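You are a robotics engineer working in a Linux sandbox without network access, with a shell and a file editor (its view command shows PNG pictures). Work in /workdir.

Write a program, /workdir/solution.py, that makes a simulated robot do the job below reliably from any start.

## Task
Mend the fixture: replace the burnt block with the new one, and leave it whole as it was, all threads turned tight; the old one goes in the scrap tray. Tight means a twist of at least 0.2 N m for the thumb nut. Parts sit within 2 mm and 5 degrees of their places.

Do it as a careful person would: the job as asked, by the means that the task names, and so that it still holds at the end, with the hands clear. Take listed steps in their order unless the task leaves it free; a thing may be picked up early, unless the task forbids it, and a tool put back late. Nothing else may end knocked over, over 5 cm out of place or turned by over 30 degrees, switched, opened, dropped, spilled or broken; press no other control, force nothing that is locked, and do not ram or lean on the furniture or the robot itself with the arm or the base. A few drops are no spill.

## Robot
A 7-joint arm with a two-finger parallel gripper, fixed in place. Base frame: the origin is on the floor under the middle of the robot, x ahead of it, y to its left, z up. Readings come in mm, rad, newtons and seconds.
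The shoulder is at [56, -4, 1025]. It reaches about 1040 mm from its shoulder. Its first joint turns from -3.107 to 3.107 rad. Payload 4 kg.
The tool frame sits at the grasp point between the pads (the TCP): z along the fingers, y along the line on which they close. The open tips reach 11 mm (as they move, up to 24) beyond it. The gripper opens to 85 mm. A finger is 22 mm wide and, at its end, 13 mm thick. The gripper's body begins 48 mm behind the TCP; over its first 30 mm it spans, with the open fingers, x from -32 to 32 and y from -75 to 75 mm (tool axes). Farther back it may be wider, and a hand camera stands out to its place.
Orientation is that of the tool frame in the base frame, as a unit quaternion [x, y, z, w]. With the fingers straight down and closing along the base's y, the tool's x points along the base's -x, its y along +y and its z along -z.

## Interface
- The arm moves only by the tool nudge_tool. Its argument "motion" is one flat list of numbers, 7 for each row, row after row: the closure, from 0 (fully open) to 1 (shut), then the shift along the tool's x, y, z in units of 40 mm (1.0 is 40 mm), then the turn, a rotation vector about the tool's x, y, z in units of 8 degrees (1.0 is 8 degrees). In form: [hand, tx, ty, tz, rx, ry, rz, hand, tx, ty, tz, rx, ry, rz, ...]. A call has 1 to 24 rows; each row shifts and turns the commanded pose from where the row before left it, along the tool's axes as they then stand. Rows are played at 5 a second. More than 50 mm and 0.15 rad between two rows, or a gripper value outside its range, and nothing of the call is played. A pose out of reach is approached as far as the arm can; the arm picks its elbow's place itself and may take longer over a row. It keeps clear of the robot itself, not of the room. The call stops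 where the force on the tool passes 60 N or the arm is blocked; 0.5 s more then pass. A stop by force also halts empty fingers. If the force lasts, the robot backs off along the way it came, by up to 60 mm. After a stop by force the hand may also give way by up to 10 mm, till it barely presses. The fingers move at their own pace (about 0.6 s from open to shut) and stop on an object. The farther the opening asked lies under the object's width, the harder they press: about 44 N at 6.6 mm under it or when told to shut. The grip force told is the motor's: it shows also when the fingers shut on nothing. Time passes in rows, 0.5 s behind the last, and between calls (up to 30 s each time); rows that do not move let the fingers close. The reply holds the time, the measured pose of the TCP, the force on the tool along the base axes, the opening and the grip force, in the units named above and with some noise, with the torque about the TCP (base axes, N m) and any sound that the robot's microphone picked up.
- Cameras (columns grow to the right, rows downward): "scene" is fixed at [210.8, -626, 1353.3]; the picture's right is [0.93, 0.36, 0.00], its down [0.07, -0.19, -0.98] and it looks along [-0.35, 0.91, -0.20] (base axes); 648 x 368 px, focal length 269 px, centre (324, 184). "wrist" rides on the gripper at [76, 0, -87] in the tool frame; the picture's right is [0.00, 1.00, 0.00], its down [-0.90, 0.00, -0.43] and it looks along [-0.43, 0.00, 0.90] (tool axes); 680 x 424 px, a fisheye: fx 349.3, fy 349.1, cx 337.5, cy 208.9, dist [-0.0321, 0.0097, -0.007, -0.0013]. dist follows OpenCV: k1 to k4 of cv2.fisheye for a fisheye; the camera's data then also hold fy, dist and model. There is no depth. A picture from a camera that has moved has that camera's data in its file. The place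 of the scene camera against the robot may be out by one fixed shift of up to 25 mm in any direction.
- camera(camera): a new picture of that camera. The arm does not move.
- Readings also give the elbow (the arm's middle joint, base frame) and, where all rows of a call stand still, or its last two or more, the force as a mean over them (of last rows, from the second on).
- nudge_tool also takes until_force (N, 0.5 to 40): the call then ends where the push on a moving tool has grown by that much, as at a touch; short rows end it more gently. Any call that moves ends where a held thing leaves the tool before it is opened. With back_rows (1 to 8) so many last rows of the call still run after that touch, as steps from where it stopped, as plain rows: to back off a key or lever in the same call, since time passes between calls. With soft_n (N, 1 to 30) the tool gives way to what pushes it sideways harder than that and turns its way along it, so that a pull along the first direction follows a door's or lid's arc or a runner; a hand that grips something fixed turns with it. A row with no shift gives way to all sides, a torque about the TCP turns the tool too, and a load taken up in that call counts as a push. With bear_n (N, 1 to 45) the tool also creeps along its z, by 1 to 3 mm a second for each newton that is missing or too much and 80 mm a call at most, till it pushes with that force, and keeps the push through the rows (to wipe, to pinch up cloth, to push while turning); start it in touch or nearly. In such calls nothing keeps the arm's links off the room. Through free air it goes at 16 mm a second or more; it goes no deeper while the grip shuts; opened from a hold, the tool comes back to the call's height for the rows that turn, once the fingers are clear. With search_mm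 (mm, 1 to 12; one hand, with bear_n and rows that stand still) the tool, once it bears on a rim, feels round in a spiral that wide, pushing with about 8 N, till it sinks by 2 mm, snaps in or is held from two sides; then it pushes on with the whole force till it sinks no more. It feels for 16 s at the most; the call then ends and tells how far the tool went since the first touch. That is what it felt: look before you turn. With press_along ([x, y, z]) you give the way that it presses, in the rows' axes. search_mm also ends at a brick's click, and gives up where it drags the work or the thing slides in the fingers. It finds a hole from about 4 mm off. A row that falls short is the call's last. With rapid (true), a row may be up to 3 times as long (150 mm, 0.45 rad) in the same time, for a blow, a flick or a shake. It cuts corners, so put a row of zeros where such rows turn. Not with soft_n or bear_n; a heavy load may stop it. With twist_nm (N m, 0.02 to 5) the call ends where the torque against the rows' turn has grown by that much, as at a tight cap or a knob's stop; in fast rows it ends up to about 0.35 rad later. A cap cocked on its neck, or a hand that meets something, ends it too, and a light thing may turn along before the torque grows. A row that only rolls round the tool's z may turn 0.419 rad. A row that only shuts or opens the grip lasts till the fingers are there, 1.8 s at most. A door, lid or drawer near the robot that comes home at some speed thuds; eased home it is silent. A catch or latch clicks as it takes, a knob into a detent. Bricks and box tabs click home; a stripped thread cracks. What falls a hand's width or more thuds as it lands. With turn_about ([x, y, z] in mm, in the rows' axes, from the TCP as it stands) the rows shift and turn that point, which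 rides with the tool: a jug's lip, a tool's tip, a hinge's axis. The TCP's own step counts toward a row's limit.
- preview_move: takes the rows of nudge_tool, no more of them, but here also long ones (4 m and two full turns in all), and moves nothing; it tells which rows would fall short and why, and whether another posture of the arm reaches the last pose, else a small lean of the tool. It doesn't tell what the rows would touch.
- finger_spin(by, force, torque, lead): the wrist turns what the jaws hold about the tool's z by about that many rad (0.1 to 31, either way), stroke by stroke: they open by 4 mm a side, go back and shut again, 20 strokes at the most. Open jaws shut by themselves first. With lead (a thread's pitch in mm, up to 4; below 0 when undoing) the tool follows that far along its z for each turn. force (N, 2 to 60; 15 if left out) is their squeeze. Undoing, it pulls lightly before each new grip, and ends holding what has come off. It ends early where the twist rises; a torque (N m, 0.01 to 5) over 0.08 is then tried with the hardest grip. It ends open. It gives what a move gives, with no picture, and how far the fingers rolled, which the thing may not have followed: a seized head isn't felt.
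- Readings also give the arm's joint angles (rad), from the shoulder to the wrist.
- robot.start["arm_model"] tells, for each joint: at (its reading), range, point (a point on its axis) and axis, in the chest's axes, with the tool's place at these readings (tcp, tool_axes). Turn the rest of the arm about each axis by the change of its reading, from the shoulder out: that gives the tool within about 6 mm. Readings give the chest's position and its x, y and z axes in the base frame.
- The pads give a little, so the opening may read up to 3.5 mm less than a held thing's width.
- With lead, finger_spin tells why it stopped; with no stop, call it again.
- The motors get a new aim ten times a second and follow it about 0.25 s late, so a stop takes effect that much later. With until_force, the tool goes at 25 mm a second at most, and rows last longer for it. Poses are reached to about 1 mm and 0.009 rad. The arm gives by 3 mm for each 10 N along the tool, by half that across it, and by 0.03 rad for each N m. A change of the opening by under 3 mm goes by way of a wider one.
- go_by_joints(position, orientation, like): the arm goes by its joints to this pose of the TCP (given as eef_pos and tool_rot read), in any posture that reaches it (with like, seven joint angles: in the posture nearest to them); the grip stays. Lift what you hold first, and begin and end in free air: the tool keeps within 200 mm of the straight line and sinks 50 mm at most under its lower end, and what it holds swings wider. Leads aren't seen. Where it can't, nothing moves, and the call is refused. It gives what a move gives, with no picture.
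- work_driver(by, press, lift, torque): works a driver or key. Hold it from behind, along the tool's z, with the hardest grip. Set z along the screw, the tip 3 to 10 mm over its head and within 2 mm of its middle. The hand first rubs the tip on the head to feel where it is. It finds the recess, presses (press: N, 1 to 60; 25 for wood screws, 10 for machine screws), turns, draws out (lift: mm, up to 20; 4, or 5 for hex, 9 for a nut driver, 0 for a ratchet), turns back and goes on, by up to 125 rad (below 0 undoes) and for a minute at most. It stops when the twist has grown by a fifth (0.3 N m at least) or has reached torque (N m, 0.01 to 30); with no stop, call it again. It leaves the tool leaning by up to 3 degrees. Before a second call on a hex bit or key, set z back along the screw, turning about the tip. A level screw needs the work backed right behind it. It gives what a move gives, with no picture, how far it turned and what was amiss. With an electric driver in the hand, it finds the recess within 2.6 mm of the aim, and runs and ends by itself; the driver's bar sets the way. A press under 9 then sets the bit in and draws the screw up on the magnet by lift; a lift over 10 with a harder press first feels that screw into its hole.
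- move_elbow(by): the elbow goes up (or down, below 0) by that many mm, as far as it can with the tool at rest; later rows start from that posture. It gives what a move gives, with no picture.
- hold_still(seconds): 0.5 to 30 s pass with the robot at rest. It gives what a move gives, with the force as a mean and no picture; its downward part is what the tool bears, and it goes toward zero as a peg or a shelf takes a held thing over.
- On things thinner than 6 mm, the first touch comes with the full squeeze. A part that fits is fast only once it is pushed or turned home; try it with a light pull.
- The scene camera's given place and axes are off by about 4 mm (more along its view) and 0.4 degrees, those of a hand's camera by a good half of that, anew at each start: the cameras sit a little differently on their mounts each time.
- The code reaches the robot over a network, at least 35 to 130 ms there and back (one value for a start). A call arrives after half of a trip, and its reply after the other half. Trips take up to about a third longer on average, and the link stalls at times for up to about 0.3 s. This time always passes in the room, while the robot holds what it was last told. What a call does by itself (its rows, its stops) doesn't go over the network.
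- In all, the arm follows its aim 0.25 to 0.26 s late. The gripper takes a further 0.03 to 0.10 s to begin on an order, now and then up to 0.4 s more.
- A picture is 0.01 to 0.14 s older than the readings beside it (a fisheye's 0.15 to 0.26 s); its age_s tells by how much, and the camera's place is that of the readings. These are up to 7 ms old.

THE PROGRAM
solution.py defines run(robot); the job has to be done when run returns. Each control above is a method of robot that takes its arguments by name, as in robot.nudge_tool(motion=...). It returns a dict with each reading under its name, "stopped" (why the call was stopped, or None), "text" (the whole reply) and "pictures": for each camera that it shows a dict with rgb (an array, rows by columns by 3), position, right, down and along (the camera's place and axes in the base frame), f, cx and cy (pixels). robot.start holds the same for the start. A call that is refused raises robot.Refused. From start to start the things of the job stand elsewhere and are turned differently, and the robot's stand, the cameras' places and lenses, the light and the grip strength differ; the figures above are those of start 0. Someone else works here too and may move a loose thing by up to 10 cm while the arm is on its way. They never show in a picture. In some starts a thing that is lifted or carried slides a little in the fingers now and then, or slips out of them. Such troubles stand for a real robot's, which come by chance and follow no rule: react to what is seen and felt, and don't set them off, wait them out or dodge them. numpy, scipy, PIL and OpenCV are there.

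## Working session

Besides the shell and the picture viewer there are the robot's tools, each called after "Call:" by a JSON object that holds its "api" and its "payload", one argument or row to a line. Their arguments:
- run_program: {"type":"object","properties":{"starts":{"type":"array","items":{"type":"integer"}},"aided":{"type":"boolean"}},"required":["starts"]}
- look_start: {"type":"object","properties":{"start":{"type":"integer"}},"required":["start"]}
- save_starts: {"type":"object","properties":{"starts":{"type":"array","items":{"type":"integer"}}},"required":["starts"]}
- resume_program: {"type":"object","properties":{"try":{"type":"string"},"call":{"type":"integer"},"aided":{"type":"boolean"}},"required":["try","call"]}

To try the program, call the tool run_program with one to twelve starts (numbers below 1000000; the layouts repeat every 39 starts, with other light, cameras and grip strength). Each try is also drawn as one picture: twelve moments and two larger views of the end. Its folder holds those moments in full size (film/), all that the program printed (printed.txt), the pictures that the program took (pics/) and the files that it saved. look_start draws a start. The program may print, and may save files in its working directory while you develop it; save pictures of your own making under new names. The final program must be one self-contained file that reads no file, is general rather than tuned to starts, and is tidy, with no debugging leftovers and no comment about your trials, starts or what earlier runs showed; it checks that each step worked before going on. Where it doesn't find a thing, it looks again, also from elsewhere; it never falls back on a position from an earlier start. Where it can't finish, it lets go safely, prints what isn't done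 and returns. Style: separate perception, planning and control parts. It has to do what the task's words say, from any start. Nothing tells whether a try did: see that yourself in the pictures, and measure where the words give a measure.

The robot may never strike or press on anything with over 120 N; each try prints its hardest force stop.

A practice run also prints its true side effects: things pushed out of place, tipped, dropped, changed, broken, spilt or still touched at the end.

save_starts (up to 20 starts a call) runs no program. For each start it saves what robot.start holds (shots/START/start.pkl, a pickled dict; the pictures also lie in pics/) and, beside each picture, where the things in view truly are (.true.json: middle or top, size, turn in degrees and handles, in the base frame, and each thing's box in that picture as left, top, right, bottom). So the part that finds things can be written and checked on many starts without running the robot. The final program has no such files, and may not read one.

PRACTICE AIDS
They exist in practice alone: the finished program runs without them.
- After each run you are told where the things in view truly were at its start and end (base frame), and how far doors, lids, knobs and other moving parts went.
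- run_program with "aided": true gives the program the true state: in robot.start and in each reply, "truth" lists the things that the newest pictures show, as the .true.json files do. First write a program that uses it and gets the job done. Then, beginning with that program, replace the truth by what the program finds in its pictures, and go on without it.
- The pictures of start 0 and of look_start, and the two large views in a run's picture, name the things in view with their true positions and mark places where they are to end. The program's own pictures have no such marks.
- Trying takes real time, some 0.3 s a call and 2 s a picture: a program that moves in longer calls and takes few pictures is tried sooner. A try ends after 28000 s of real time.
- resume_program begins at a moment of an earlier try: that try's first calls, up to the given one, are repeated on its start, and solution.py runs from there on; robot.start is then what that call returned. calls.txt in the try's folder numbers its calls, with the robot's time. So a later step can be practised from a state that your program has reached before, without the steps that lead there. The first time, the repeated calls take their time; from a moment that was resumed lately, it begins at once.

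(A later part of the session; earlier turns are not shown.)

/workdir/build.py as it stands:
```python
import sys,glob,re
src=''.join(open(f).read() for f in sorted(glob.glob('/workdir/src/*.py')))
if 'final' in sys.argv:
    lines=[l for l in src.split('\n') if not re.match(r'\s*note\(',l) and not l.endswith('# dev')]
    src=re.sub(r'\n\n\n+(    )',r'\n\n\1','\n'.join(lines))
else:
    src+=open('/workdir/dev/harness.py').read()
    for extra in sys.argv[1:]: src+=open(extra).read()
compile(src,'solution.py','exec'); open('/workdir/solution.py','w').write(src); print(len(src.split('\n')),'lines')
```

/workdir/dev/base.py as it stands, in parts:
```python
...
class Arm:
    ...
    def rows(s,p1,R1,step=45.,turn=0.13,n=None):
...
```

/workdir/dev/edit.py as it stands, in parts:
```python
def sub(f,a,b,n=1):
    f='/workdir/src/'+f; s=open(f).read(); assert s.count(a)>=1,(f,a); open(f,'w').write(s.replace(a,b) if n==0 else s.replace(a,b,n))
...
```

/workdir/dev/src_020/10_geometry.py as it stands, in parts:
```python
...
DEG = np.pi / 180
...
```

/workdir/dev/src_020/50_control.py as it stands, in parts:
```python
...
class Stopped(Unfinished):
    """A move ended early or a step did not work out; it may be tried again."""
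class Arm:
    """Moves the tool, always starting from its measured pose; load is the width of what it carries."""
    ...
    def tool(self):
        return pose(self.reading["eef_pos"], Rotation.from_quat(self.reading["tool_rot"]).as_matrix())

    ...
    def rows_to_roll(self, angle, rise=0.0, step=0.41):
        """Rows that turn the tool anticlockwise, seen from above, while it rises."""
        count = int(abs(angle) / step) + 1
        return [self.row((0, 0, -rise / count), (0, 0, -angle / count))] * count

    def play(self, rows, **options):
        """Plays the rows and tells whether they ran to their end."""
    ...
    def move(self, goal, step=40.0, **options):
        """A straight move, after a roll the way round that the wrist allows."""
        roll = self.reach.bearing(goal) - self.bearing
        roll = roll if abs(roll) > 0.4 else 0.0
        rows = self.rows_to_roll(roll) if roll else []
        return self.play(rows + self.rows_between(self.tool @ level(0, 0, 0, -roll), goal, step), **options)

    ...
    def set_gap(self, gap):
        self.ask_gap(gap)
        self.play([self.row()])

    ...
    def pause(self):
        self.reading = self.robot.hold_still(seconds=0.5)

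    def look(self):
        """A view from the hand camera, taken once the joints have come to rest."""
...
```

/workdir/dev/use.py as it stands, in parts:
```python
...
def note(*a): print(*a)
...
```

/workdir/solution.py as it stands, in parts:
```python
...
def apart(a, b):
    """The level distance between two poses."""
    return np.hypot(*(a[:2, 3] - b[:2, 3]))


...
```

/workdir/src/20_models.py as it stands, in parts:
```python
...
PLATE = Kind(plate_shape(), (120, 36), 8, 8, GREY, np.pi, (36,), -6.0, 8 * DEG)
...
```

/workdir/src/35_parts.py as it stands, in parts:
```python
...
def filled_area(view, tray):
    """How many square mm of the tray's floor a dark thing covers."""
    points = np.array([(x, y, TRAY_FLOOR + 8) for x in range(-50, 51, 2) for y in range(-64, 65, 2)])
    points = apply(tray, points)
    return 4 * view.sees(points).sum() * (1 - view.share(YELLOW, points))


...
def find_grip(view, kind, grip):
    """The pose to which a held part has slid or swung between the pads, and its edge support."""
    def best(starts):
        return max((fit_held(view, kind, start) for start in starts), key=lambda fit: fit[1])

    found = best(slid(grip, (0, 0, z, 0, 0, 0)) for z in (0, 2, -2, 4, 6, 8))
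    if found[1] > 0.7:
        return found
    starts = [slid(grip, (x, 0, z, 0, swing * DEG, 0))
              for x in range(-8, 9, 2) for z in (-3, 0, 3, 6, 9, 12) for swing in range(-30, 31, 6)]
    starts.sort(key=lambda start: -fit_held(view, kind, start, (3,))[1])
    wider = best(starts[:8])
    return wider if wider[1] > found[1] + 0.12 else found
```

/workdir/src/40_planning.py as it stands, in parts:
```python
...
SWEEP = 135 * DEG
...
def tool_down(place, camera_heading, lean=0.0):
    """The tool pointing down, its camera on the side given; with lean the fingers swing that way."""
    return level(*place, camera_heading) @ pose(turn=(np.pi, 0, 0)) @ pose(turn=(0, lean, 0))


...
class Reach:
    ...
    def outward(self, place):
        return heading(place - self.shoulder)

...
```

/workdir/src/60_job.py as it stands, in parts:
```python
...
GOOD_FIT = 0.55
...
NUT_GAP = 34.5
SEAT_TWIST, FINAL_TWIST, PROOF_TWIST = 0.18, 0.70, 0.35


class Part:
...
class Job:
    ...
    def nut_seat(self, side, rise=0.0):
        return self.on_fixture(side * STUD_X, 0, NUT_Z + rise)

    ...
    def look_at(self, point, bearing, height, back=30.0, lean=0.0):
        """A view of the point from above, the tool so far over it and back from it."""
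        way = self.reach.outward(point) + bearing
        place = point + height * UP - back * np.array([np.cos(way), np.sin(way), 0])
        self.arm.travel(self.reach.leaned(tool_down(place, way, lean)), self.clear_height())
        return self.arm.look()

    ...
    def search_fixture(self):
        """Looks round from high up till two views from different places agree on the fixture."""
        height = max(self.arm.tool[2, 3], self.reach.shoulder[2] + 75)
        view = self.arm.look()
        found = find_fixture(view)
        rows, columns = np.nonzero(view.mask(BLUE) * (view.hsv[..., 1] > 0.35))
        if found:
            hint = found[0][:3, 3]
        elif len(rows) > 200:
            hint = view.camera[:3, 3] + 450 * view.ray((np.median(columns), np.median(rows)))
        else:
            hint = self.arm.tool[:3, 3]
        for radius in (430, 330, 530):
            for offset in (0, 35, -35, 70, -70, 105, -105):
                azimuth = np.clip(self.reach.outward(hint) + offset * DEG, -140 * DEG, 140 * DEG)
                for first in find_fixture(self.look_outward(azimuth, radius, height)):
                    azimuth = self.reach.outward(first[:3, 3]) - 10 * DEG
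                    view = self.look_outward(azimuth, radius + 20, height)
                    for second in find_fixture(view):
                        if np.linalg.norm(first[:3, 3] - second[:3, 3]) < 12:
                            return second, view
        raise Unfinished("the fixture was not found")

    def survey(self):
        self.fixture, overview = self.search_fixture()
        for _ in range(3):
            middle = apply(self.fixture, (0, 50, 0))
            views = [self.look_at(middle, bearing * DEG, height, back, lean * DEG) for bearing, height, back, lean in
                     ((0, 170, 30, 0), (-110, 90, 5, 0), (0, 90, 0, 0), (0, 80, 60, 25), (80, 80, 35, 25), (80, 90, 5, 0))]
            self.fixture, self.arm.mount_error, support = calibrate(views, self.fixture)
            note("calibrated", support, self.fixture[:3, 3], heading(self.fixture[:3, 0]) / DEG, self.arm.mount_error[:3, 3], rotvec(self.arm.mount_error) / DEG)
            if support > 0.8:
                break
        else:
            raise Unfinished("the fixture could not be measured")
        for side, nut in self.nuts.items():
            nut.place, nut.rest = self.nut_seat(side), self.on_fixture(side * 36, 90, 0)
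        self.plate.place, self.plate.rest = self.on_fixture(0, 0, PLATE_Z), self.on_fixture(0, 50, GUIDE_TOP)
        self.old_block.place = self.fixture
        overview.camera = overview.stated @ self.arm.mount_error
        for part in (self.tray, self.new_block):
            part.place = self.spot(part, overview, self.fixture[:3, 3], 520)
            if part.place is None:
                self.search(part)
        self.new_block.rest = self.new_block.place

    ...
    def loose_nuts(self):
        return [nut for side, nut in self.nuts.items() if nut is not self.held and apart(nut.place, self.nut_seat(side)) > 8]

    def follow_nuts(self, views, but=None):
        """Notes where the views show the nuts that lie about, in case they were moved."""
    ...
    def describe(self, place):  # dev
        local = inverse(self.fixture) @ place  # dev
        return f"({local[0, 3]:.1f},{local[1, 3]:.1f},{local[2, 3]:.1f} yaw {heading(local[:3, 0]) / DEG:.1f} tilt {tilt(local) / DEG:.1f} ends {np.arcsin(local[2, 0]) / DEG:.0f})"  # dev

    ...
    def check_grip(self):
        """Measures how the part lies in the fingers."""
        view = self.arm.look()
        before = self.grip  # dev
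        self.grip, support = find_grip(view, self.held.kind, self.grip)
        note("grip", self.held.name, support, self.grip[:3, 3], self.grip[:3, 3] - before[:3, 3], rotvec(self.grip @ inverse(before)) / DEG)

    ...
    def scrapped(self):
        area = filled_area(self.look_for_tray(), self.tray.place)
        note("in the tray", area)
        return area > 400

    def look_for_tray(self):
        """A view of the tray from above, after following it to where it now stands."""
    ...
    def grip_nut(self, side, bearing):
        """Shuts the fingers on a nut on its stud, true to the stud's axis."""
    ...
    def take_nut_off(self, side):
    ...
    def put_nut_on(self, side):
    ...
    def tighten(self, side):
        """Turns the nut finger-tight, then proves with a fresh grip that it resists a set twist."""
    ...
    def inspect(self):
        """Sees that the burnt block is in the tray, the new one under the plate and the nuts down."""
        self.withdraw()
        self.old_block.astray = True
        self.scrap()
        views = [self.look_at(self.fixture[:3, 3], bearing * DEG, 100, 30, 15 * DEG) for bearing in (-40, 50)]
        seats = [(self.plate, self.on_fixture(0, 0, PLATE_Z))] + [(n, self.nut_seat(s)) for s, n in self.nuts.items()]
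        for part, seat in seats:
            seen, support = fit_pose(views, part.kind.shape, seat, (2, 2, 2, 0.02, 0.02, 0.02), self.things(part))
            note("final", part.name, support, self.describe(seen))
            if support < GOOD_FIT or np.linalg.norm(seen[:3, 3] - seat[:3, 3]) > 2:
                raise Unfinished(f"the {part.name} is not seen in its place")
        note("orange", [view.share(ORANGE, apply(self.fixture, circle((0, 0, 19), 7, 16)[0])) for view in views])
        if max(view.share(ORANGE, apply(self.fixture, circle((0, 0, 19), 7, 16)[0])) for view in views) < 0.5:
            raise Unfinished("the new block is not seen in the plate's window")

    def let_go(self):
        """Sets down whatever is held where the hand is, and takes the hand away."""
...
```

```bash
cd /workdir && cat > dev/p_tight3.py <<'E'

def _run(robot):
    job=Job(robot); arm=job.arm
    job.survey()
    def state(tag):
        r=robot.camera(camera="wrist")
        t=r.get("truth"); t=t["things"] if isinstance(t,dict) else t
        x=min([x for x in t if "nut" in x["name"]], key=lambda x: np.hypot(*(np.array(x["centre"][:2])-arm.tool[:2,3])))
        note("NUT", tag, x["name"], x["centre"], x["yaw"])
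    for side in (-1, 1):
        job.grip_nut(side, -SWEEP); state("at start")
        job.take_nut_off(side); state("parked")
    for side in (-1, 1):
        job.put_nut_on(side); state("seated")
    for side in (-1, 1):
        job.tighten(side); state("tight")
        for tq in (0.22, 0.35):
            job.grip_nut(side, 0)
            arm.reading=robot.finger_spin(by=1.0,force=15,torque=tq,lead=1)
            note("spin",tq,arm.reading["text"].split("chest axes")[-1]); state("after spin")
        arm.set_gap(NUT_GAP)
    side = -1
    job.grip_nut(side, -30*DEG)
    for k in range(12):
        arm.play(arm.rows_to_roll(8*DEG))
        m=[robot.hold_still(seconds=0.5)["moment"][2] for _ in range(3)]
        state(f"undo {8*k+8} mz {np.mean(m):.2f}")
    job.let_go()
E
python3 build.py dev/p_tight3.py
```

```text
1693 lines
```

Call:
{"api": "run_program", "payload": {
  "starts": [109,85],
  "aided": true
}}

```text
start 109: the program ran to its end; ended at 786 s after 421 calls; force stops 0; side effects: none; picture: runs/023_start109/film.png
truly, at the start (base frame, mm): new block middle [315.0, 522.0, 763.0], turned -52.0 degrees; clamp plate middle [243.0, 639.0, 795.0], turned -45.0 degrees; thumb nut middle [210.0, 671.0, 807.0], turned -45.0 degrees; thumb nut middle [275.0, 606.0, 807.0], turned -45.0 degrees; burnt block middle [243.0, 639.0, 798.0], turned -45.0 degrees; scrap tray top [492.0, 552.0, 754.0], turned -47.0 degrees
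truly, at the end (base frame, mm): new block middle [315.0, 522.0, 763.0], turned -52.0 degrees; clamp plate middle [242.0, 638.0, 795.0], turned -45.0 degrees; thumb nut middle [210.0, 671.0, 807.0], turned -85.0 degrees; thumb nut middle [275.0, 606.0, 807.0], turned 171.0 degrees; burnt block middle [242.0, 638.0, 798.0], turned -45.0 degrees; scrap tray top [492.0, 552.0, 754.0], turned -47.0 degrees; scrap tray middle [492.0, 552.0, 765.0], turned -47.0 degrees; leaflet middle [0.0, 1016.0, 883.0], turned -34.0 degrees

start 85: the program ran to its end; ended at 764 s after 413 calls; force stops 0; side effects: none; picture: runs/023_start85/film.png
truly, at the start (base frame, mm): new block middle [437.0, 519.0, 763.0], turned 58.0 degrees; clamp plate middle [243.0, 568.0, 795.0], turned -45.0 degrees; thumb nut middle [210.0, 600.0, 807.0], turned -45.0 degrees; thumb nut middle [275.0, 535.0, 807.0], turned -45.0 degrees; burnt block middle [243.0, 568.0, 798.0], turned -45.0 degrees; scrap tray top [497.0, 381.0, 754.0], turned -42.0 degrees
truly, at the end (base frame, mm): new block middle [437.0, 519.0, 763.0], turned 58.0 degrees; clamp plate middle [242.0, 568.0, 795.0], turned -45.0 degrees; thumb nut middle [210.0, 600.0, 807.0], turned -85.0 degrees; thumb nut middle [275.0, 535.0, 807.0], turned 169.0 degrees; burnt block middle [242.0, 568.0, 798.0], turned -45.0 degrees; scrap tray top [497.0, 381.0, 754.0], turned -42.0 degrees; scrap tray middle [497.0, 381.0, 765.0], turned -42.0 degrees; leaflet middle [-28.0, 965.0, 883.0], turned -37.0 degrees
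```

```bash
cd /workdir && for s in 109 85; do echo == $s; grep "NUT\|spin\|True\|turn -[0-9][0-9] " runs/023_start$s/notes.txt | cut -c1-190; done; ls runs/023_start109 runs/023_start109/film
```

```text
== 109
[42] NUT at start thumb nut [210.0, 671.0, 807.0] -45.00
[96] NUT parked thumb nut [280.0, 728.0, 793.0] -132.00
[100] NUT at start thumb nut [275.0, 606.0, 807.0] -45.00
[151] NUT parked thumb nut [330.0, 677.0, 793.0] -139.00
[221] turn -16 True (-45.7,-0.5,41.4 yaw -118.5 tilt 179.7 ends 0) [0.2, -0.4, 0.4] [-0.05, -0.16, -0.13] 37.70
[223] NUT seated thumb nut [210.0, 671.0, 807.0] -148.00
[288] turn -18 True (46.3,-0.1,40.9 yaw -127.6 tilt 179.7 ends 0) [0.6, -1.6, 0.6] [-0.08, -0.08, -0.21] 37.90
[290] NUT seated thumb nut [275.0, 606.0, 807.0] -158.00
[296] turn -49 False (-45.0,0.1,40.7 yaw 103.3 tilt 179.7 ends 0) [1.2, 3.0, 0.4] [0.13, 0.06, 0.36] 38.10
[300] turn -30 False (-45.8,1.0,40.4 yaw 122.6 tilt 179.8 ends 0) [2.6, 0.6, 0.2] [-0.04, 0.14, 0.17] 37.70
[306] turn -6 True (-46.2,0.7,40.6 yaw 147.0 tilt 179.8 ends -0) [0.0, 0.6, 0.4] [0.13, -0.29, -0.02] 37.80
[308] NUT tight thumb nut [210.0, 671.0, 807.0] 177.00
[312] spin 0.22 : [[1.0, 0.0, 0.0], [0.0, 1.0, 0.0], [0.0, 0.0, 1.0]] | fingers rolled: 0.035 | strokes: 2 | stopped: the twist at the wrist rose to the torque asked for
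[313] NUT after spin thumb nut [210.0, 671.0, 807.0] 178.00
[318] spin 0.35 : [[1.0, 0.0, 0.0], [0.0, 1.0, 0.0], [0.0, 0.0, 1.0]] | fingers rolled: 0.017 | strokes: 2 | stopped: the twist at the wrist rose to the torque asked for
[319] NUT after spin thumb nut [210.0, 671.0, 807.0] 178.00
[330] turn -49 False (46.9,0.7,40.6 yaw 96.4 tilt 179.7 ends 0) [2.2, 0.1, 0.1] [0.11, 0.08, 0.31] 37.80
[335] turn -30 False (46.9,0.5,40.2 yaw 116.0 tilt 179.8 ends -0) [2.0, -0.5, 1.8] [-0.01, 0.01, 0.18] 37.60
[338] turn -6 True (45.7,1.7,40.6 yaw 138.9 tilt 179.6 ends -0) [1.7, 0.1, 0.7] [-0.03, -0.2, 0.06] 37.60
[340] NUT tight thumb nut [275.0, 606.0, 807.0] 170.00
[345] spin 0.22 : [[1.0, 0.0, 0.0], [0.0, 1.0, 0.0], [0.0, 0.0, 1.0]] | fingers rolled: 0.035 | strokes: 2 | stopped: the twist at the wrist rose to the torque asked for
[346] NUT after spin thumb nut [275.0, 606.0, 807.0] 171.00
[351] spin 0.35 : [[1.0, 0.0, 0.0], [0.0, 1.0, 0.0], [0.0, 0.0, 1.0]] | fingers rolled: 0.017 | strokes: 2 | stopped: the twist at the wrist rose to the torque asked for
[352] NUT after spin thumb nut [275.0, 606.0, 807.0] 171.00
[364] NUT undo 8 mz -0.24 thumb nut [210.0, 671.0, 807.0] -173.00
[369] NUT undo 16 mz -0.18 thumb nut [210.0, 671.0, 807.0] -165.00
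[374] NUT undo 24 mz -0.02 thumb nut [210.0, 671.0, 807.0] -157.00
[379] NUT undo 32 mz -0.03 thumb nut [210.0, 671.0, 807.0] -149.00
[384] NUT undo 40 mz -0.02 thumb nut [210.0, 671.0, 807.0] -141.00
[389] NUT undo 48 mz -0.01 thumb nut [210.0, 671.0, 807.0] -133.00
[394] NUT undo 56 mz -0.00 thumb nut [210.0, 671.0, 807.0] -125.00
[399] NUT undo 64 mz 0.01 thumb nut [210.0, 671.0, 807.0] -117.00
[404] NUT undo 72 mz -0.01 thumb nut [210.0, 671.0, 807.0] -109.00
[409] NUT undo 80 mz -0.02 thumb nut [210.0, 671.0, 807.0] -101.00
[414] NUT undo 88 mz 0.01 thumb nut [210.0, 671.0, 807.0] -93.00
[419] NUT undo 96 mz -0.01 thumb nut [210.0, 671.0, 807.0] -85.00
== 85
[37] NUT at start thumb nut [210.0, 600.0, 807.0] -45.00
[90] NUT parked thumb nut [281.0, 658.0, 793.0] -131.00
[97] NUT at start thumb nut [275.0, 535.0, 807.0] -45.00
[148] NUT parked thumb nut [332.0, 607.0, 793.0] -139.00
[214] turn -15 True (-46.7,0.2,41.4 yaw -119.7 tilt 179.9 ends 0) [-1.1, 1.2, 0.3] [-0.01, -0.08, -0.11] 43.70
[216] NUT seated thumb nut [210.0, 600.0, 807.0] -149.00
[286] turn -18 True (45.6,0.0,40.8 yaw -130.6 tilt 179.7 ends 0) [-0.3, 1.2, 0.6] [-0.02, 0.13, -0.17] 43.60
[288] NUT seated thumb nut [275.0, 535.0, 807.0] -160.00
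[297] turn -50 False (-46.5,0.4,40.3 yaw 100.9 tilt 179.8 ends -0) [-0.7, -0.8, 0.6] [0.05, 0.06, 0.2] 43.80
[301] turn -30 False (-46.4,0.3,40.3 yaw 120.8 tilt 179.8 ends 0) [-1.9, -0.6, 0.9] [-0.05, -0.03, 0.09] 43.40
[304] turn -4 True (-45.8,0.2,40.9 yaw 146.2 tilt 180.0 ends 0) [-0.4, 0.0, 0.4] [-0.02, 0.12, -0.36] 43.60
[306] NUT tight thumb nut [210.0, 600.0, 807.0] 176.00
[311] spin 0.22 : [[1.0, 0.0, 0.0], [0.0, 1.0, 0.0], [0.0, 0.0, 1.0]] | fingers rolled: 0.017 | strokes: 2 | stopped: the twist at the wrist rose to the torque asked for
[312] NUT after spin thumb nut [210.0, 600.0, 807.0] 177.00
[316] spin 0.35 : [[1.0, 0.0, 0.0], [0.0, 1.0, 0.0], [0.0, 0.0, 1.0]] | fingers rolled: 0.017 | strokes: 2 | stopped: the twist at the wrist rose to the torque asked for
[317] NUT after spin thumb nut [210.0, 600.0, 807.0] 177.00
[324] turn -50 False (45.6,-0.3,41.1 yaw 92.9 tilt 179.7 ends 0) [1.0, 1.1, -0.1] [-0.04, -0.12, 0.24] 43.80
[330] turn -29 False (45.7,0.3,40.9 yaw 113.4 tilt 179.8 ends -0) [-2.3, 1.0, 0.8] [0.02, -0.03, 0.21] 43.50
[335] turn -10 True (45.6,0.0,41.0 yaw 133.3 tilt 179.8 ends 0) [0.9, 0.8, 0.0] [0.08, 0.16, -0.18] 43.60
[337] NUT tight thumb nut [275.0, 535.0, 807.0] 166.00
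[341] spin 0.22 : [[1.0, 0.0, 0.0], [0.0, 1.0, 0.0], [0.0, 0.0, 1.0]] | fingers rolled: 0.017 | strokes: 2 | stopped: the twist at the wrist rose to the torque asked for
[342] NUT after spin thumb nut [275.0, 535.0, 807.0] 169.00
[345] spin 0.35 : [[1.0, 0.0, 0.0], [0.0, 1.0, 0.0], [0.0, 0.0, 1.0]] | fingers rolled: 0.017 | strokes: 2 | stopped: the twist at the wrist rose to the torque asked for
[346] NUT after spin thumb nut [275.0, 535.0, 807.0] 169.00
[356] NUT undo 8 mz -0.15 thumb nut [210.0, 600.0, 807.0] -175.00
[361] NUT undo 16 mz -0.10 thumb nut [210.0, 600.0, 807.0] -167.00
[366] NUT undo 24 mz -0.02 thumb nut [210.0, 600.0, 807.0] -158.00
[371] NUT undo 32 mz -0.03 thumb nut [210.0, 600.0, 807.0] -150.00
[376] NUT undo 40 mz 0.00 thumb nut [210.0, 600.0, 807.0] -142.00
[381] NUT undo 48 mz -0.02 thumb nut [210.0, 600.0, 807.0] -134.00
[386] NUT undo 56 mz -0.03 thumb nut [210.0, 600.0, 807.0] -126.00
[391] NUT undo 64 mz 0.00 thumb nut [210.0, 600.0, 807.0] -118.00
[396] NUT undo 72 mz 0.01 thumb nut [210.0, 600.0, 807.0] -110.00
[401] NUT undo 80 mz 0.02 thumb nut [210.0, 600.0, 807.0] -102.00
[406] NUT undo 88 mz -0.01 thumb nut [210.0, 600.0, 807.0] -93.00
[411] NUT undo 96 mz -0.02 thumb nut [210.0, 600.0, 807.0] -85.00
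runs/023_start109:
calls.txt
film
film.png
log.pkl
notes.txt
pics
printed.txt
solution.py

runs/023_start109/film:
00_0s.png
01_22s.png
02_64s.png
03_91s.png
04_129s.png
05_170s.png
06_246s.png
07_311s.png
08_439s.png
09_545s.png
10_725s.png
11_786s.png
```

View /workdir/start0/pics/000_scene.png

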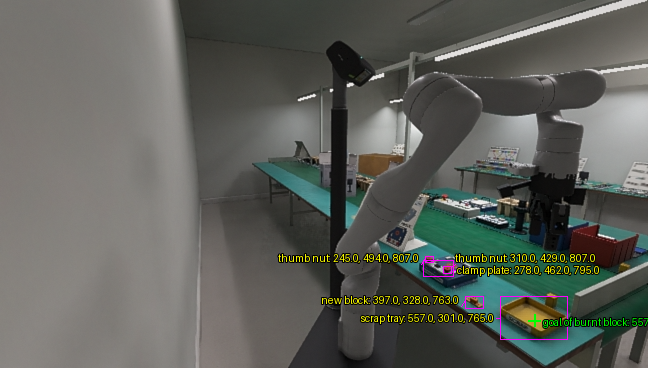

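View /workdir/runs/022_start109/film.png

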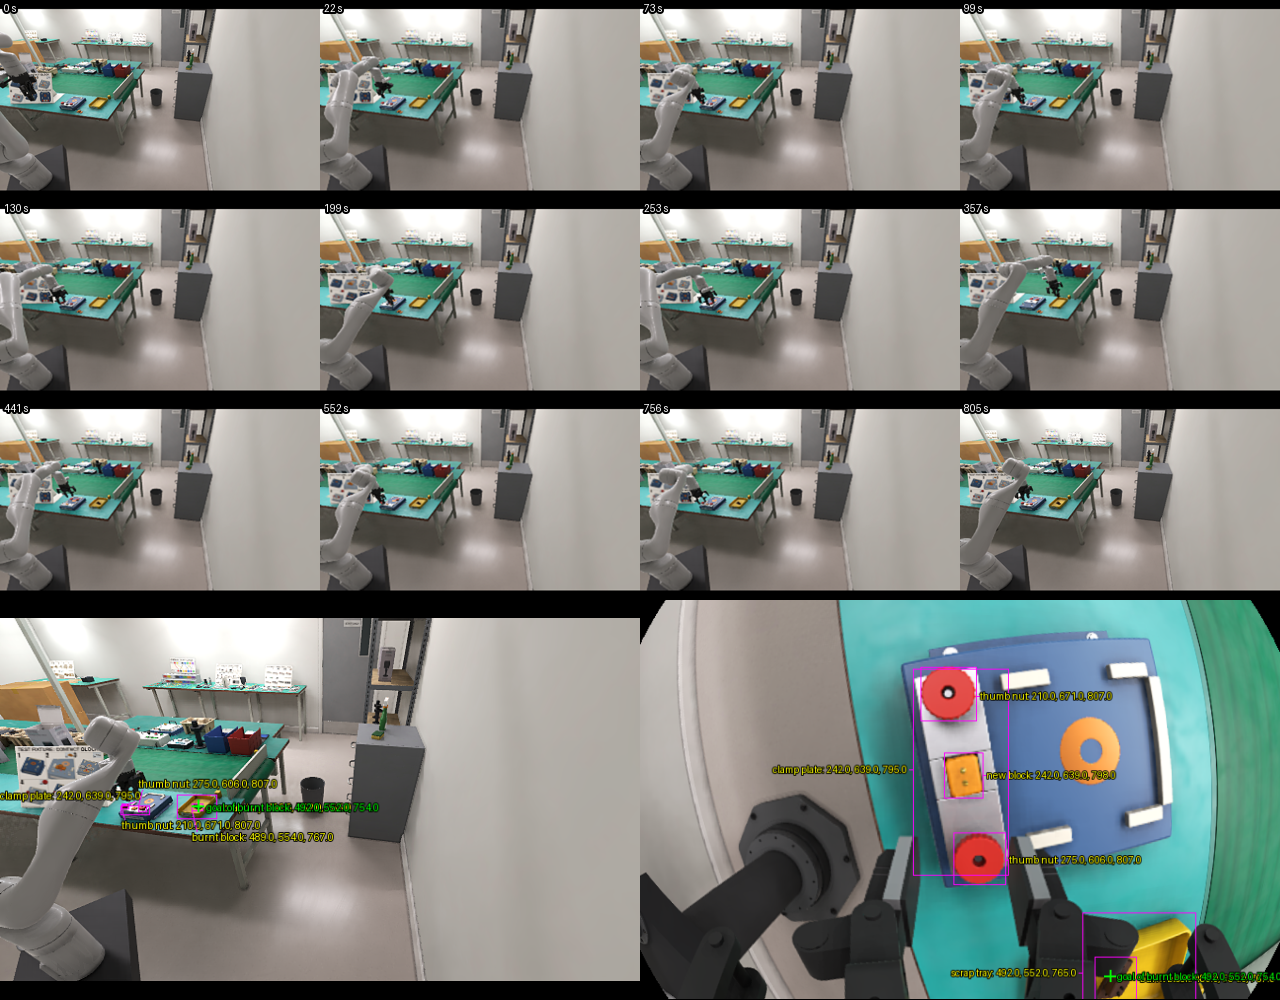

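```bash
cd /workdir && cat > dev/p_leaflet.py <<'E'

def _run(robot):
    job=Job(robot); arm=job.arm
    job.fixture, _ = job.search_fixture()
    target=np.array([0.0,1016.0,883.0])
    az=arm.reach.outward(target)
    for k,(r,h,lean) in enumerate(((560,1080,45),(660,1020,55),(730,990,60))):
        place=np.r_[arm.reach.shoulder[:2]+r*np.array([np.cos(az),np.sin(az)]),h]
        arm.move(tool_down(place,az,lean*DEG+25*DEG))
        v=arm.look()
        cv2.imwrite(f"leaf{k}.png",cv2.resize(v.rgb[...,::-1].astype(np.uint8),None,fx=2,fy=2,interpolation=cv2.INTER_CUBIC))
E
python3 build.py dev/p_leaflet.py
```

```text
1676 lines
```

Call:
{"api": "run_program", "payload": {
  "starts": [109],
  "aided": true
}}

```text
start 109: the program ran to its end; ended at 23 s after 21 calls; force stops 0; side effects: none; picture: runs/024_start109/film.png
truly, at the start (base frame, mm): new block middle [315.0, 522.0, 763.0], turned -52.0 degrees; clamp plate middle [243.0, 639.0, 795.0], turned -45.0 degrees; thumb nut middle [210.0, 671.0, 807.0], turned -45.0 degrees; thumb nut middle [275.0, 606.0, 807.0], turned -45.0 degrees; burnt block middle [243.0, 639.0, 798.0], turned -45.0 degrees; scrap tray top [492.0, 552.0, 754.0], turned -47.0 degrees
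truly, at the end (base frame, mm): new block middle [315.0, 522.0, 763.0], turned -52.0 degrees; clamp plate middle [243.0, 639.0, 795.0], turned -45.0 degrees; thumb nut middle [210.0, 671.0, 807.0], turned -45.0 degrees; thumb nut middle [275.0, 606.0, 807.0], turned -45.0 degrees; scrap tray top [492.0, 552.0, 754.0], turned -47.0 degrees; leaflet middle [0.0, 1016.0, 883.0], turned -34.0 degrees
```

View /workdir/runs/024_start109/leaf2.png

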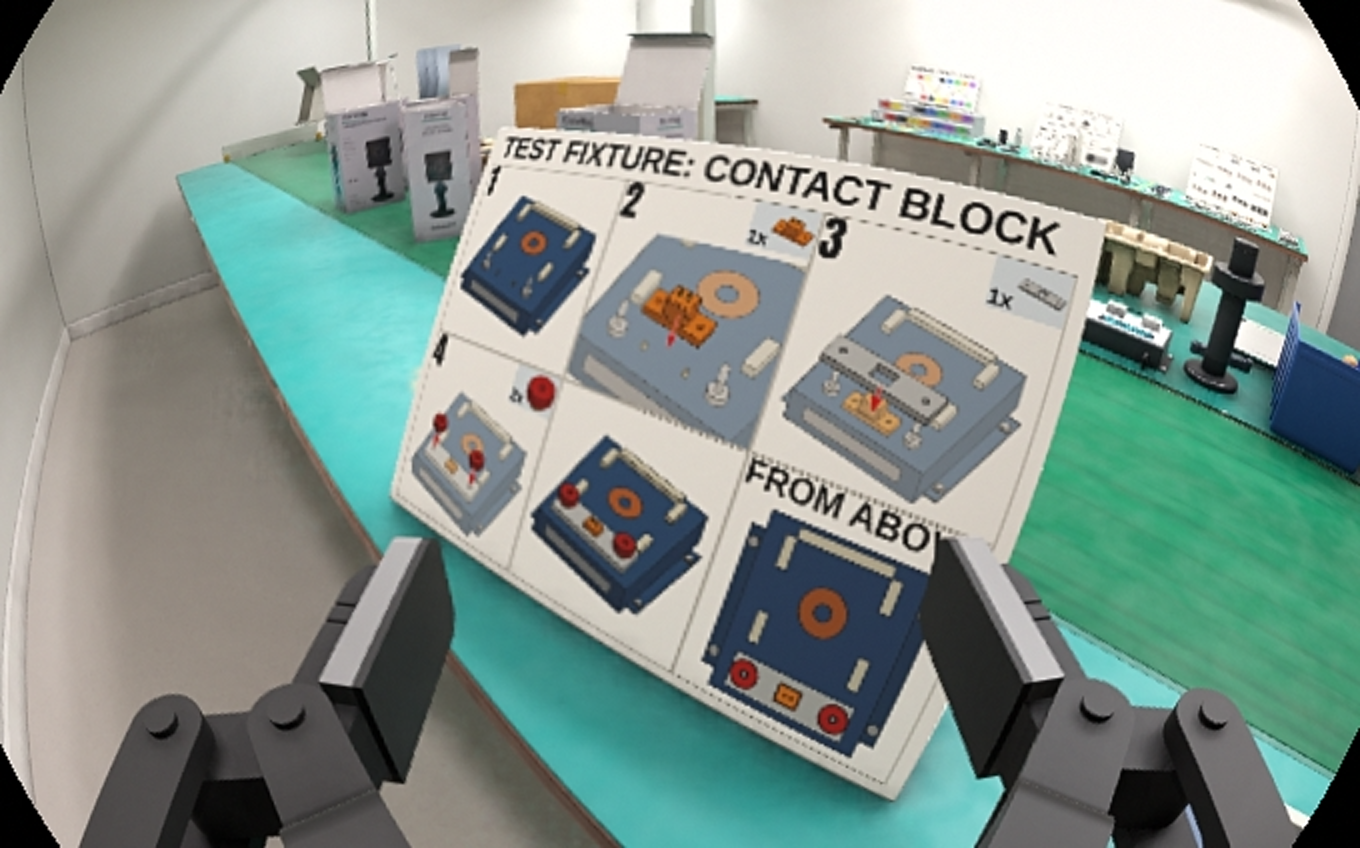

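```bash
cd /workdir && cp -r src dev/src_022 && cat dev/edit.py && python3 - <<'E'
import sys; sys.path.insert(0,'dev')
from edit import *
sub('60_job.py','''            views = [self.look_at(middle, bearing * DEG, height, back, lean * DEG) for bearing, height, back, lean in
                     ((0, 170, 30, 0), (-110, 90, 5, 0), (0, 90, 0, 0), (0, 80, 60, 25), (80, 80, 35, 25), (80, 90, 5, 0))]
''','''            views = [self.look_at(middle, bearing * DEG, height, back, lean * DEG)
                     for bearing, height, back, lean in SURVEY_LOOKS]
''')
sub('60_job.py','''SEAT_TWIST, FINAL_TWIST, PROOF_TWIST = 0.18, 0.70, 0.35
''','''SEAT_TWIST, FINAL_TWIST, PROOF_TWIST = 0.18, 0.70, 0.35
SURVEY_LOOKS = ((0, 170, 30, 0), (-110, 90, 5, 0), (0, 90, 0, 0), (0, 80, 60, 25), (80, 80, 35, 25), (80, 90, 5, 0))
''')
sub('60_job.py','''        return [nut for side, nut in self.nuts.items() if nut is not self.held and apart(nut.place, self.nut_seat(side)) > 8]
''','''        return [nut for side, nut in self.nuts.items()
                if nut is not self.held and apart(nut.place, self.nut_seat(side)) > 8]
''')
sub('60_job.py','''        view = self.arm.look()
        before = self.grip  # dev
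        self.grip, support = find_grip(view, self.held.kind, self.grip)
        note("grip", self.held.name, support, self.grip[:3, 3],''','''        before = self.grip  # dev
        self.grip = find_grip(self.arm.look(), self.held.kind, self.grip)
        note("grip", self.held.name, self.grip[:3, 3],''')
sub('35_parts.py','''    """The pose to which a held part has slid or swung between the pads, and its edge support."""''','''    """The pose to which a held part has slid or swung between the pads."""''')
sub('35_parts.py','''    if found[1] > 0.7:
        return found
''','''    if found[1] > 0.7:
        return found[0]
''')
sub('35_parts.py','''    return wider if wider[1] > found[1] + 0.12 else found
''','''    return wider[0] if wider[1] > found[1] + 0.12 else found[0]


''')
sub('60_job.py','''        area = filled_area(self.look_for_tray(), self.tray.place)
        note("in the tray", area)
        return area > 400
''','''        """Whether the tray is seen to hold something of the block's size."""
        view = self.look_for_tray()
        note("in the tray", filled_area(view, self.tray.place))
        return filled_area(view, self.tray.place) > 400
''')
sub('60_job.py','''            if support < GOOD_FIT or np.linalg.norm(seen[:3, 3] - seat[:3, 3]) > 2:
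''','''            if support < GOOD_FIT or apart(seen, seat) > 2 or abs(seen[2, 3] - seat[2, 3]) > 2.5:
''')
E
python3 build.py final && awk 'length>118{print FILENAME":"FNR": "length}' solution.py; cat dev/p_drop.py dev/p_drop_block.py dev/p_drop_plate.py; cat dev/rec.sh
```

```text
def sub(f,a,b,n=1):
    f='/workdir/src/'+f; s=open(f).read(); assert s.count(a)>=1,(f,a); open(f,'w').write(s.replace(a,b) if n==0 else s.replace(a,b,n))
def between(f,a,b,new):
    f='/workdir/src/'+f; s=open(f).read(); i=s.index(a); j=s.index(b,i+1) if b else len(s); open(f,'w').write(s[:i]+new+s[j:])
1606 lines
solution.py:697: 119
solution.py:1009: 119

def _drop(job, part, where, rng):
    """practice fault injection: carry the part to a spot and let it fall"""
    arm = job.arm
    def attempt():
        if job.held is not part:
            job.find(part); job.pick(part)
        return True
    job.persist(attempt, "probe pick")
    try:
        job.withdraw()
        t = job.tool_for(where); t[2, 3] = job.clear_height()
        arm.travel(job.reach.leaned(t), job.clear_height(), 25)
        note("DROP", part.name, job.describe(arm.tool @ job.grip))
        c = arm.closure; arm.set_gap(arm.gap + 7)
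    except Stopped:
        pass
    job.recover()

def _run(robot):
    job = Job(robot); arm = job.arm
    rng = np.random.default_rng(int(abs(robot.start["eef_pos"][0] * 10 + robot.start["eef_pos"][1] * 1000)))
    try:
        job.survey()
        _probe(job, rng)
    except Unfinished as e:
        note("GAVE UP", e); print("gave up", e)
    job.let_go()

def _probe(job, rng):
    b = job.new_block; home = b.place
    side = np.sign(apply(inverse(job.fixture), home[:3, 3])[0])
    for k in range(4):
        x, y = [(side * rng.uniform(70, 86), rng.uniform(20, 110)), (side * rng.uniform(25, 60), rng.uniform(20, 70))][k % 2]
        _drop(job, b, job.fixture @ level(x, y, 0, rng.uniform(0, np.pi)), rng)
        job.put(b, home); note("RECOVERED", k, job.arm.reading["t"])

def _probe(job, rng):
    for s in (-1, 1): job.take_nut_off(s)
    p = job.plate
    for k in range(5):
        _drop(job, p, job.on_fixture(0, [rng.uniform(2, 32), rng.uniform(0.3, 3), rng.uniform(2, 32), rng.uniform(-2, 2), rng.uniform(2, 40)][k], 0), rng)
        job.put(p, p.rest); note("RECOVERED", k, job.arm.reading["t"])
#!/bin/bash
for d in /workdir/runs/$1_start${2:-*}; do echo "== $d"; awk '/DROP/{f=1} f' $d/notes.txt | grep -v "^\[[0-9]*\] \(turn\|KEYS\|lying\|pinches\|grip\|hover\|lowered\|spot\|pick\|lay out\)" | sed 's/ t: .*//; s/clamp plate //; s/new block //; s/\(examined\) ([^)]*)/\1/; s/ ends \(-\?0\))/)/g' | cut -c1-130; done
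```

```bash
cd /workdir && cat dev/events.py | head -40; for r in 013 014 017 022; do python3 dev/events.py $r 2>&1 | cut -c1-170 | head -60; done
```

```text
import re,glob,sys,numpy as np
for run in sorted(glob.glob(f'/workdir/runs/{sys.argv[1]}_*')):
    out=[]
    for l in open(run+'/notes.txt'):
        m=re.match(r'\[(\d+)\] grip (.*?) ([\d.]+) \[(.*?)\] \[(.*?)\] \[(.*?)\]',l)
        if m:
            d=np.array(m[5].split(),float); r=np.array(m[6].split(),float)
            if abs(d[2])>1.7 or abs(d[0])>1.3 or abs(r[1])>2.5 or float(m[3])<0.55: out.append(f"[{m[1]}]{m[2][:7]} {m[3]} dx{d[0]:.1f} dz{d[2]:.1f} sw{r[1]:.1f}")
        elif 'MISHAP' in l or 'ODD' in l: out.append(l.split(' t:')[0].strip()[:110])
        elif 'lifted' in l: out.append('L')
        elif 'STOPPED' in l and 'it sank' not in l: out.append(l.strip().split(';')[0][:90])
        elif 'KEYS' in l and 'since the first' not in l: out.append(l.strip()[:90])
    print(run.split('start')[1],'; '.join(out))
35 
40 
42 [7] KEYS {'out of reach, approached as far as the arm can': "row 6 (row 6: the arm would m; [210]burnt b 0.52 dx1.1 dz0.3 sw2.1
44 
48 [210] MISHAP the new block did not go down; [215]new blo 0.74 dx1.4 dz0.2 sw-2.4; [222] MISHAP the new block did not go down; [227]new blo 0.63 dx1.6 dz0.2 sw-1.5; [23
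50 [182] STOPPED stopped in row 9: the held thing left the tool; [182] MISHAP stopped in row 9: the held thing left the tool; the commanded pose is now the measured one; 
Traceback (most recent call last):
  File "/workdir/dev/events.py", line 4, in <module>
    for l in open(run+'/notes.txt'):
             ~~~~^^^^^^^^^^^^^^^^^^
FileNotFoundError: [Errno 2] No such file or directory: '/workdir/runs/014_start40/notes.txt'
47 [161] STOPPED stopped in row 1: the held thing left the tool; [165] MISHAP the clamp plate left the fingers
48 [71]left th 0.89 dx0.2 dz-4.2 sw0.4; [217] MISHAP the clamp plate left the fingers
55 [78]left th 0.98 dx-0.3 dz-3.4 sw0.7; [137]right t 0.84 dx0.1 dz-3.9 sw0.2
56 [137]right t 0.91 dx0.3 dz-2.0 sw0.4
57 [145]right t 0.99 dx0.2 dz-1.9 sw0.8
59 
66 [74]left th 0.97 dx0.2 dz-2.8 sw0.4; [131]right t 0.91 dx0.2 dz-2.5 sw0.5; [179]burnt b 0.83 dx-0.0 dz4.5 sw0.1
69 [267]left th 0.49 dx0.0 dz0.9 sw0.1
70 [154]right t 0.89 dx-0.2 dz-1.9 sw0.5
71 [85]left th 0.94 dx0.0 dz-2.7 sw1.2; [141]right t 0.95 dx0.2 dz-2.2 sw1.1
75 [77]left th 0.90 dx-0.1 dz-1.8 sw1.0; [138]right t 0.96 dx0.1 dz-1.7 sw0.9; [160] STOPPED stopped in row 1: the held thing left the tool; [164] MISHAP the clamp plate 
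83 [135]right t 0.94 dx0.4 dz-2.0 sw0.2
109 
110 
122 [245]clamp p 0.76 dx-0.1 dz5.4 sw0.8
78 [172] MISHAP the part left the fingers
79 [134]right t 0.97 dx-0.6 dz-1.8 sw1.6
80 
81 
84 [176] MISHAP the part left the fingers; [185]burnt b 0.81 dx-0.2 dz3.6 sw0.2
85 
86 
88 
89 
```

```bash
cd /workdir && cat > dev/p_inject.py <<'E'

# whole job, with parts let go at a random moment of a carry
ODDS = {"thumb nut": 0.3, "clamp plate": 0.5, "burnt block": 0.5, "new block": 0.6}
_job_run = _run
def _run(robot):
    rng = np.random.default_rng(int(abs(robot.start["eef_pos"][0] * 10 + robot.start["eef_pos"][1] * 1000)) + 7)
    plan = {"at": None, "count": {}}
    take, play = Job.take, Arm.play
    def new_take(self, part, grip):
        take(self, part, grip)
        n = plan["count"].get(part.name, 0)
        odds = next(v for k, v in ODDS.items() if k in part.name)
        plan["at"] = None
        if n < 1 and rng.random() < odds:
            plan["at"] = rng.uniform(8, 110 if "block" not in part.name else 220); plan["part"] = part; plan["job"] = self
    def new_play(self, rows, **options):
        if plan["at"] is None or self.load is None:
            return play(self, rows, **options)
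        for k, row in enumerate(rows):
            plan["at"] -= 40 * np.linalg.norm(row[1:4])
            if plan["at"] < 0:
                plan["at"] = None; part = plan["part"]; plan["count"][part.name] = 1
                if k: play(self, rows[:k], **options)
                note("DROP", part.name, plan["job"].describe(self.tool @ plan["job"].grip))
                c, load, self.load = self.closure, self.load, None
                self.set_gap(self.gap + 7); self.pause()
                if part.kind is PLATE and self.tool[2, 3] < plan["job"].deck + 40 or part.kind is not PLATE and (self.tool @ plan["job"].grip)[2, 3] < plan["job"].deck + 6:
                    pass
                self.load = load
                raise Stopped("probe drop")
        return play(self, rows, **options)
    Job.take, Arm.play = new_take, new_play
    _job_run(robot)
E
python3 build.py dev/p_inject.py
```

```text
1702 lines
```

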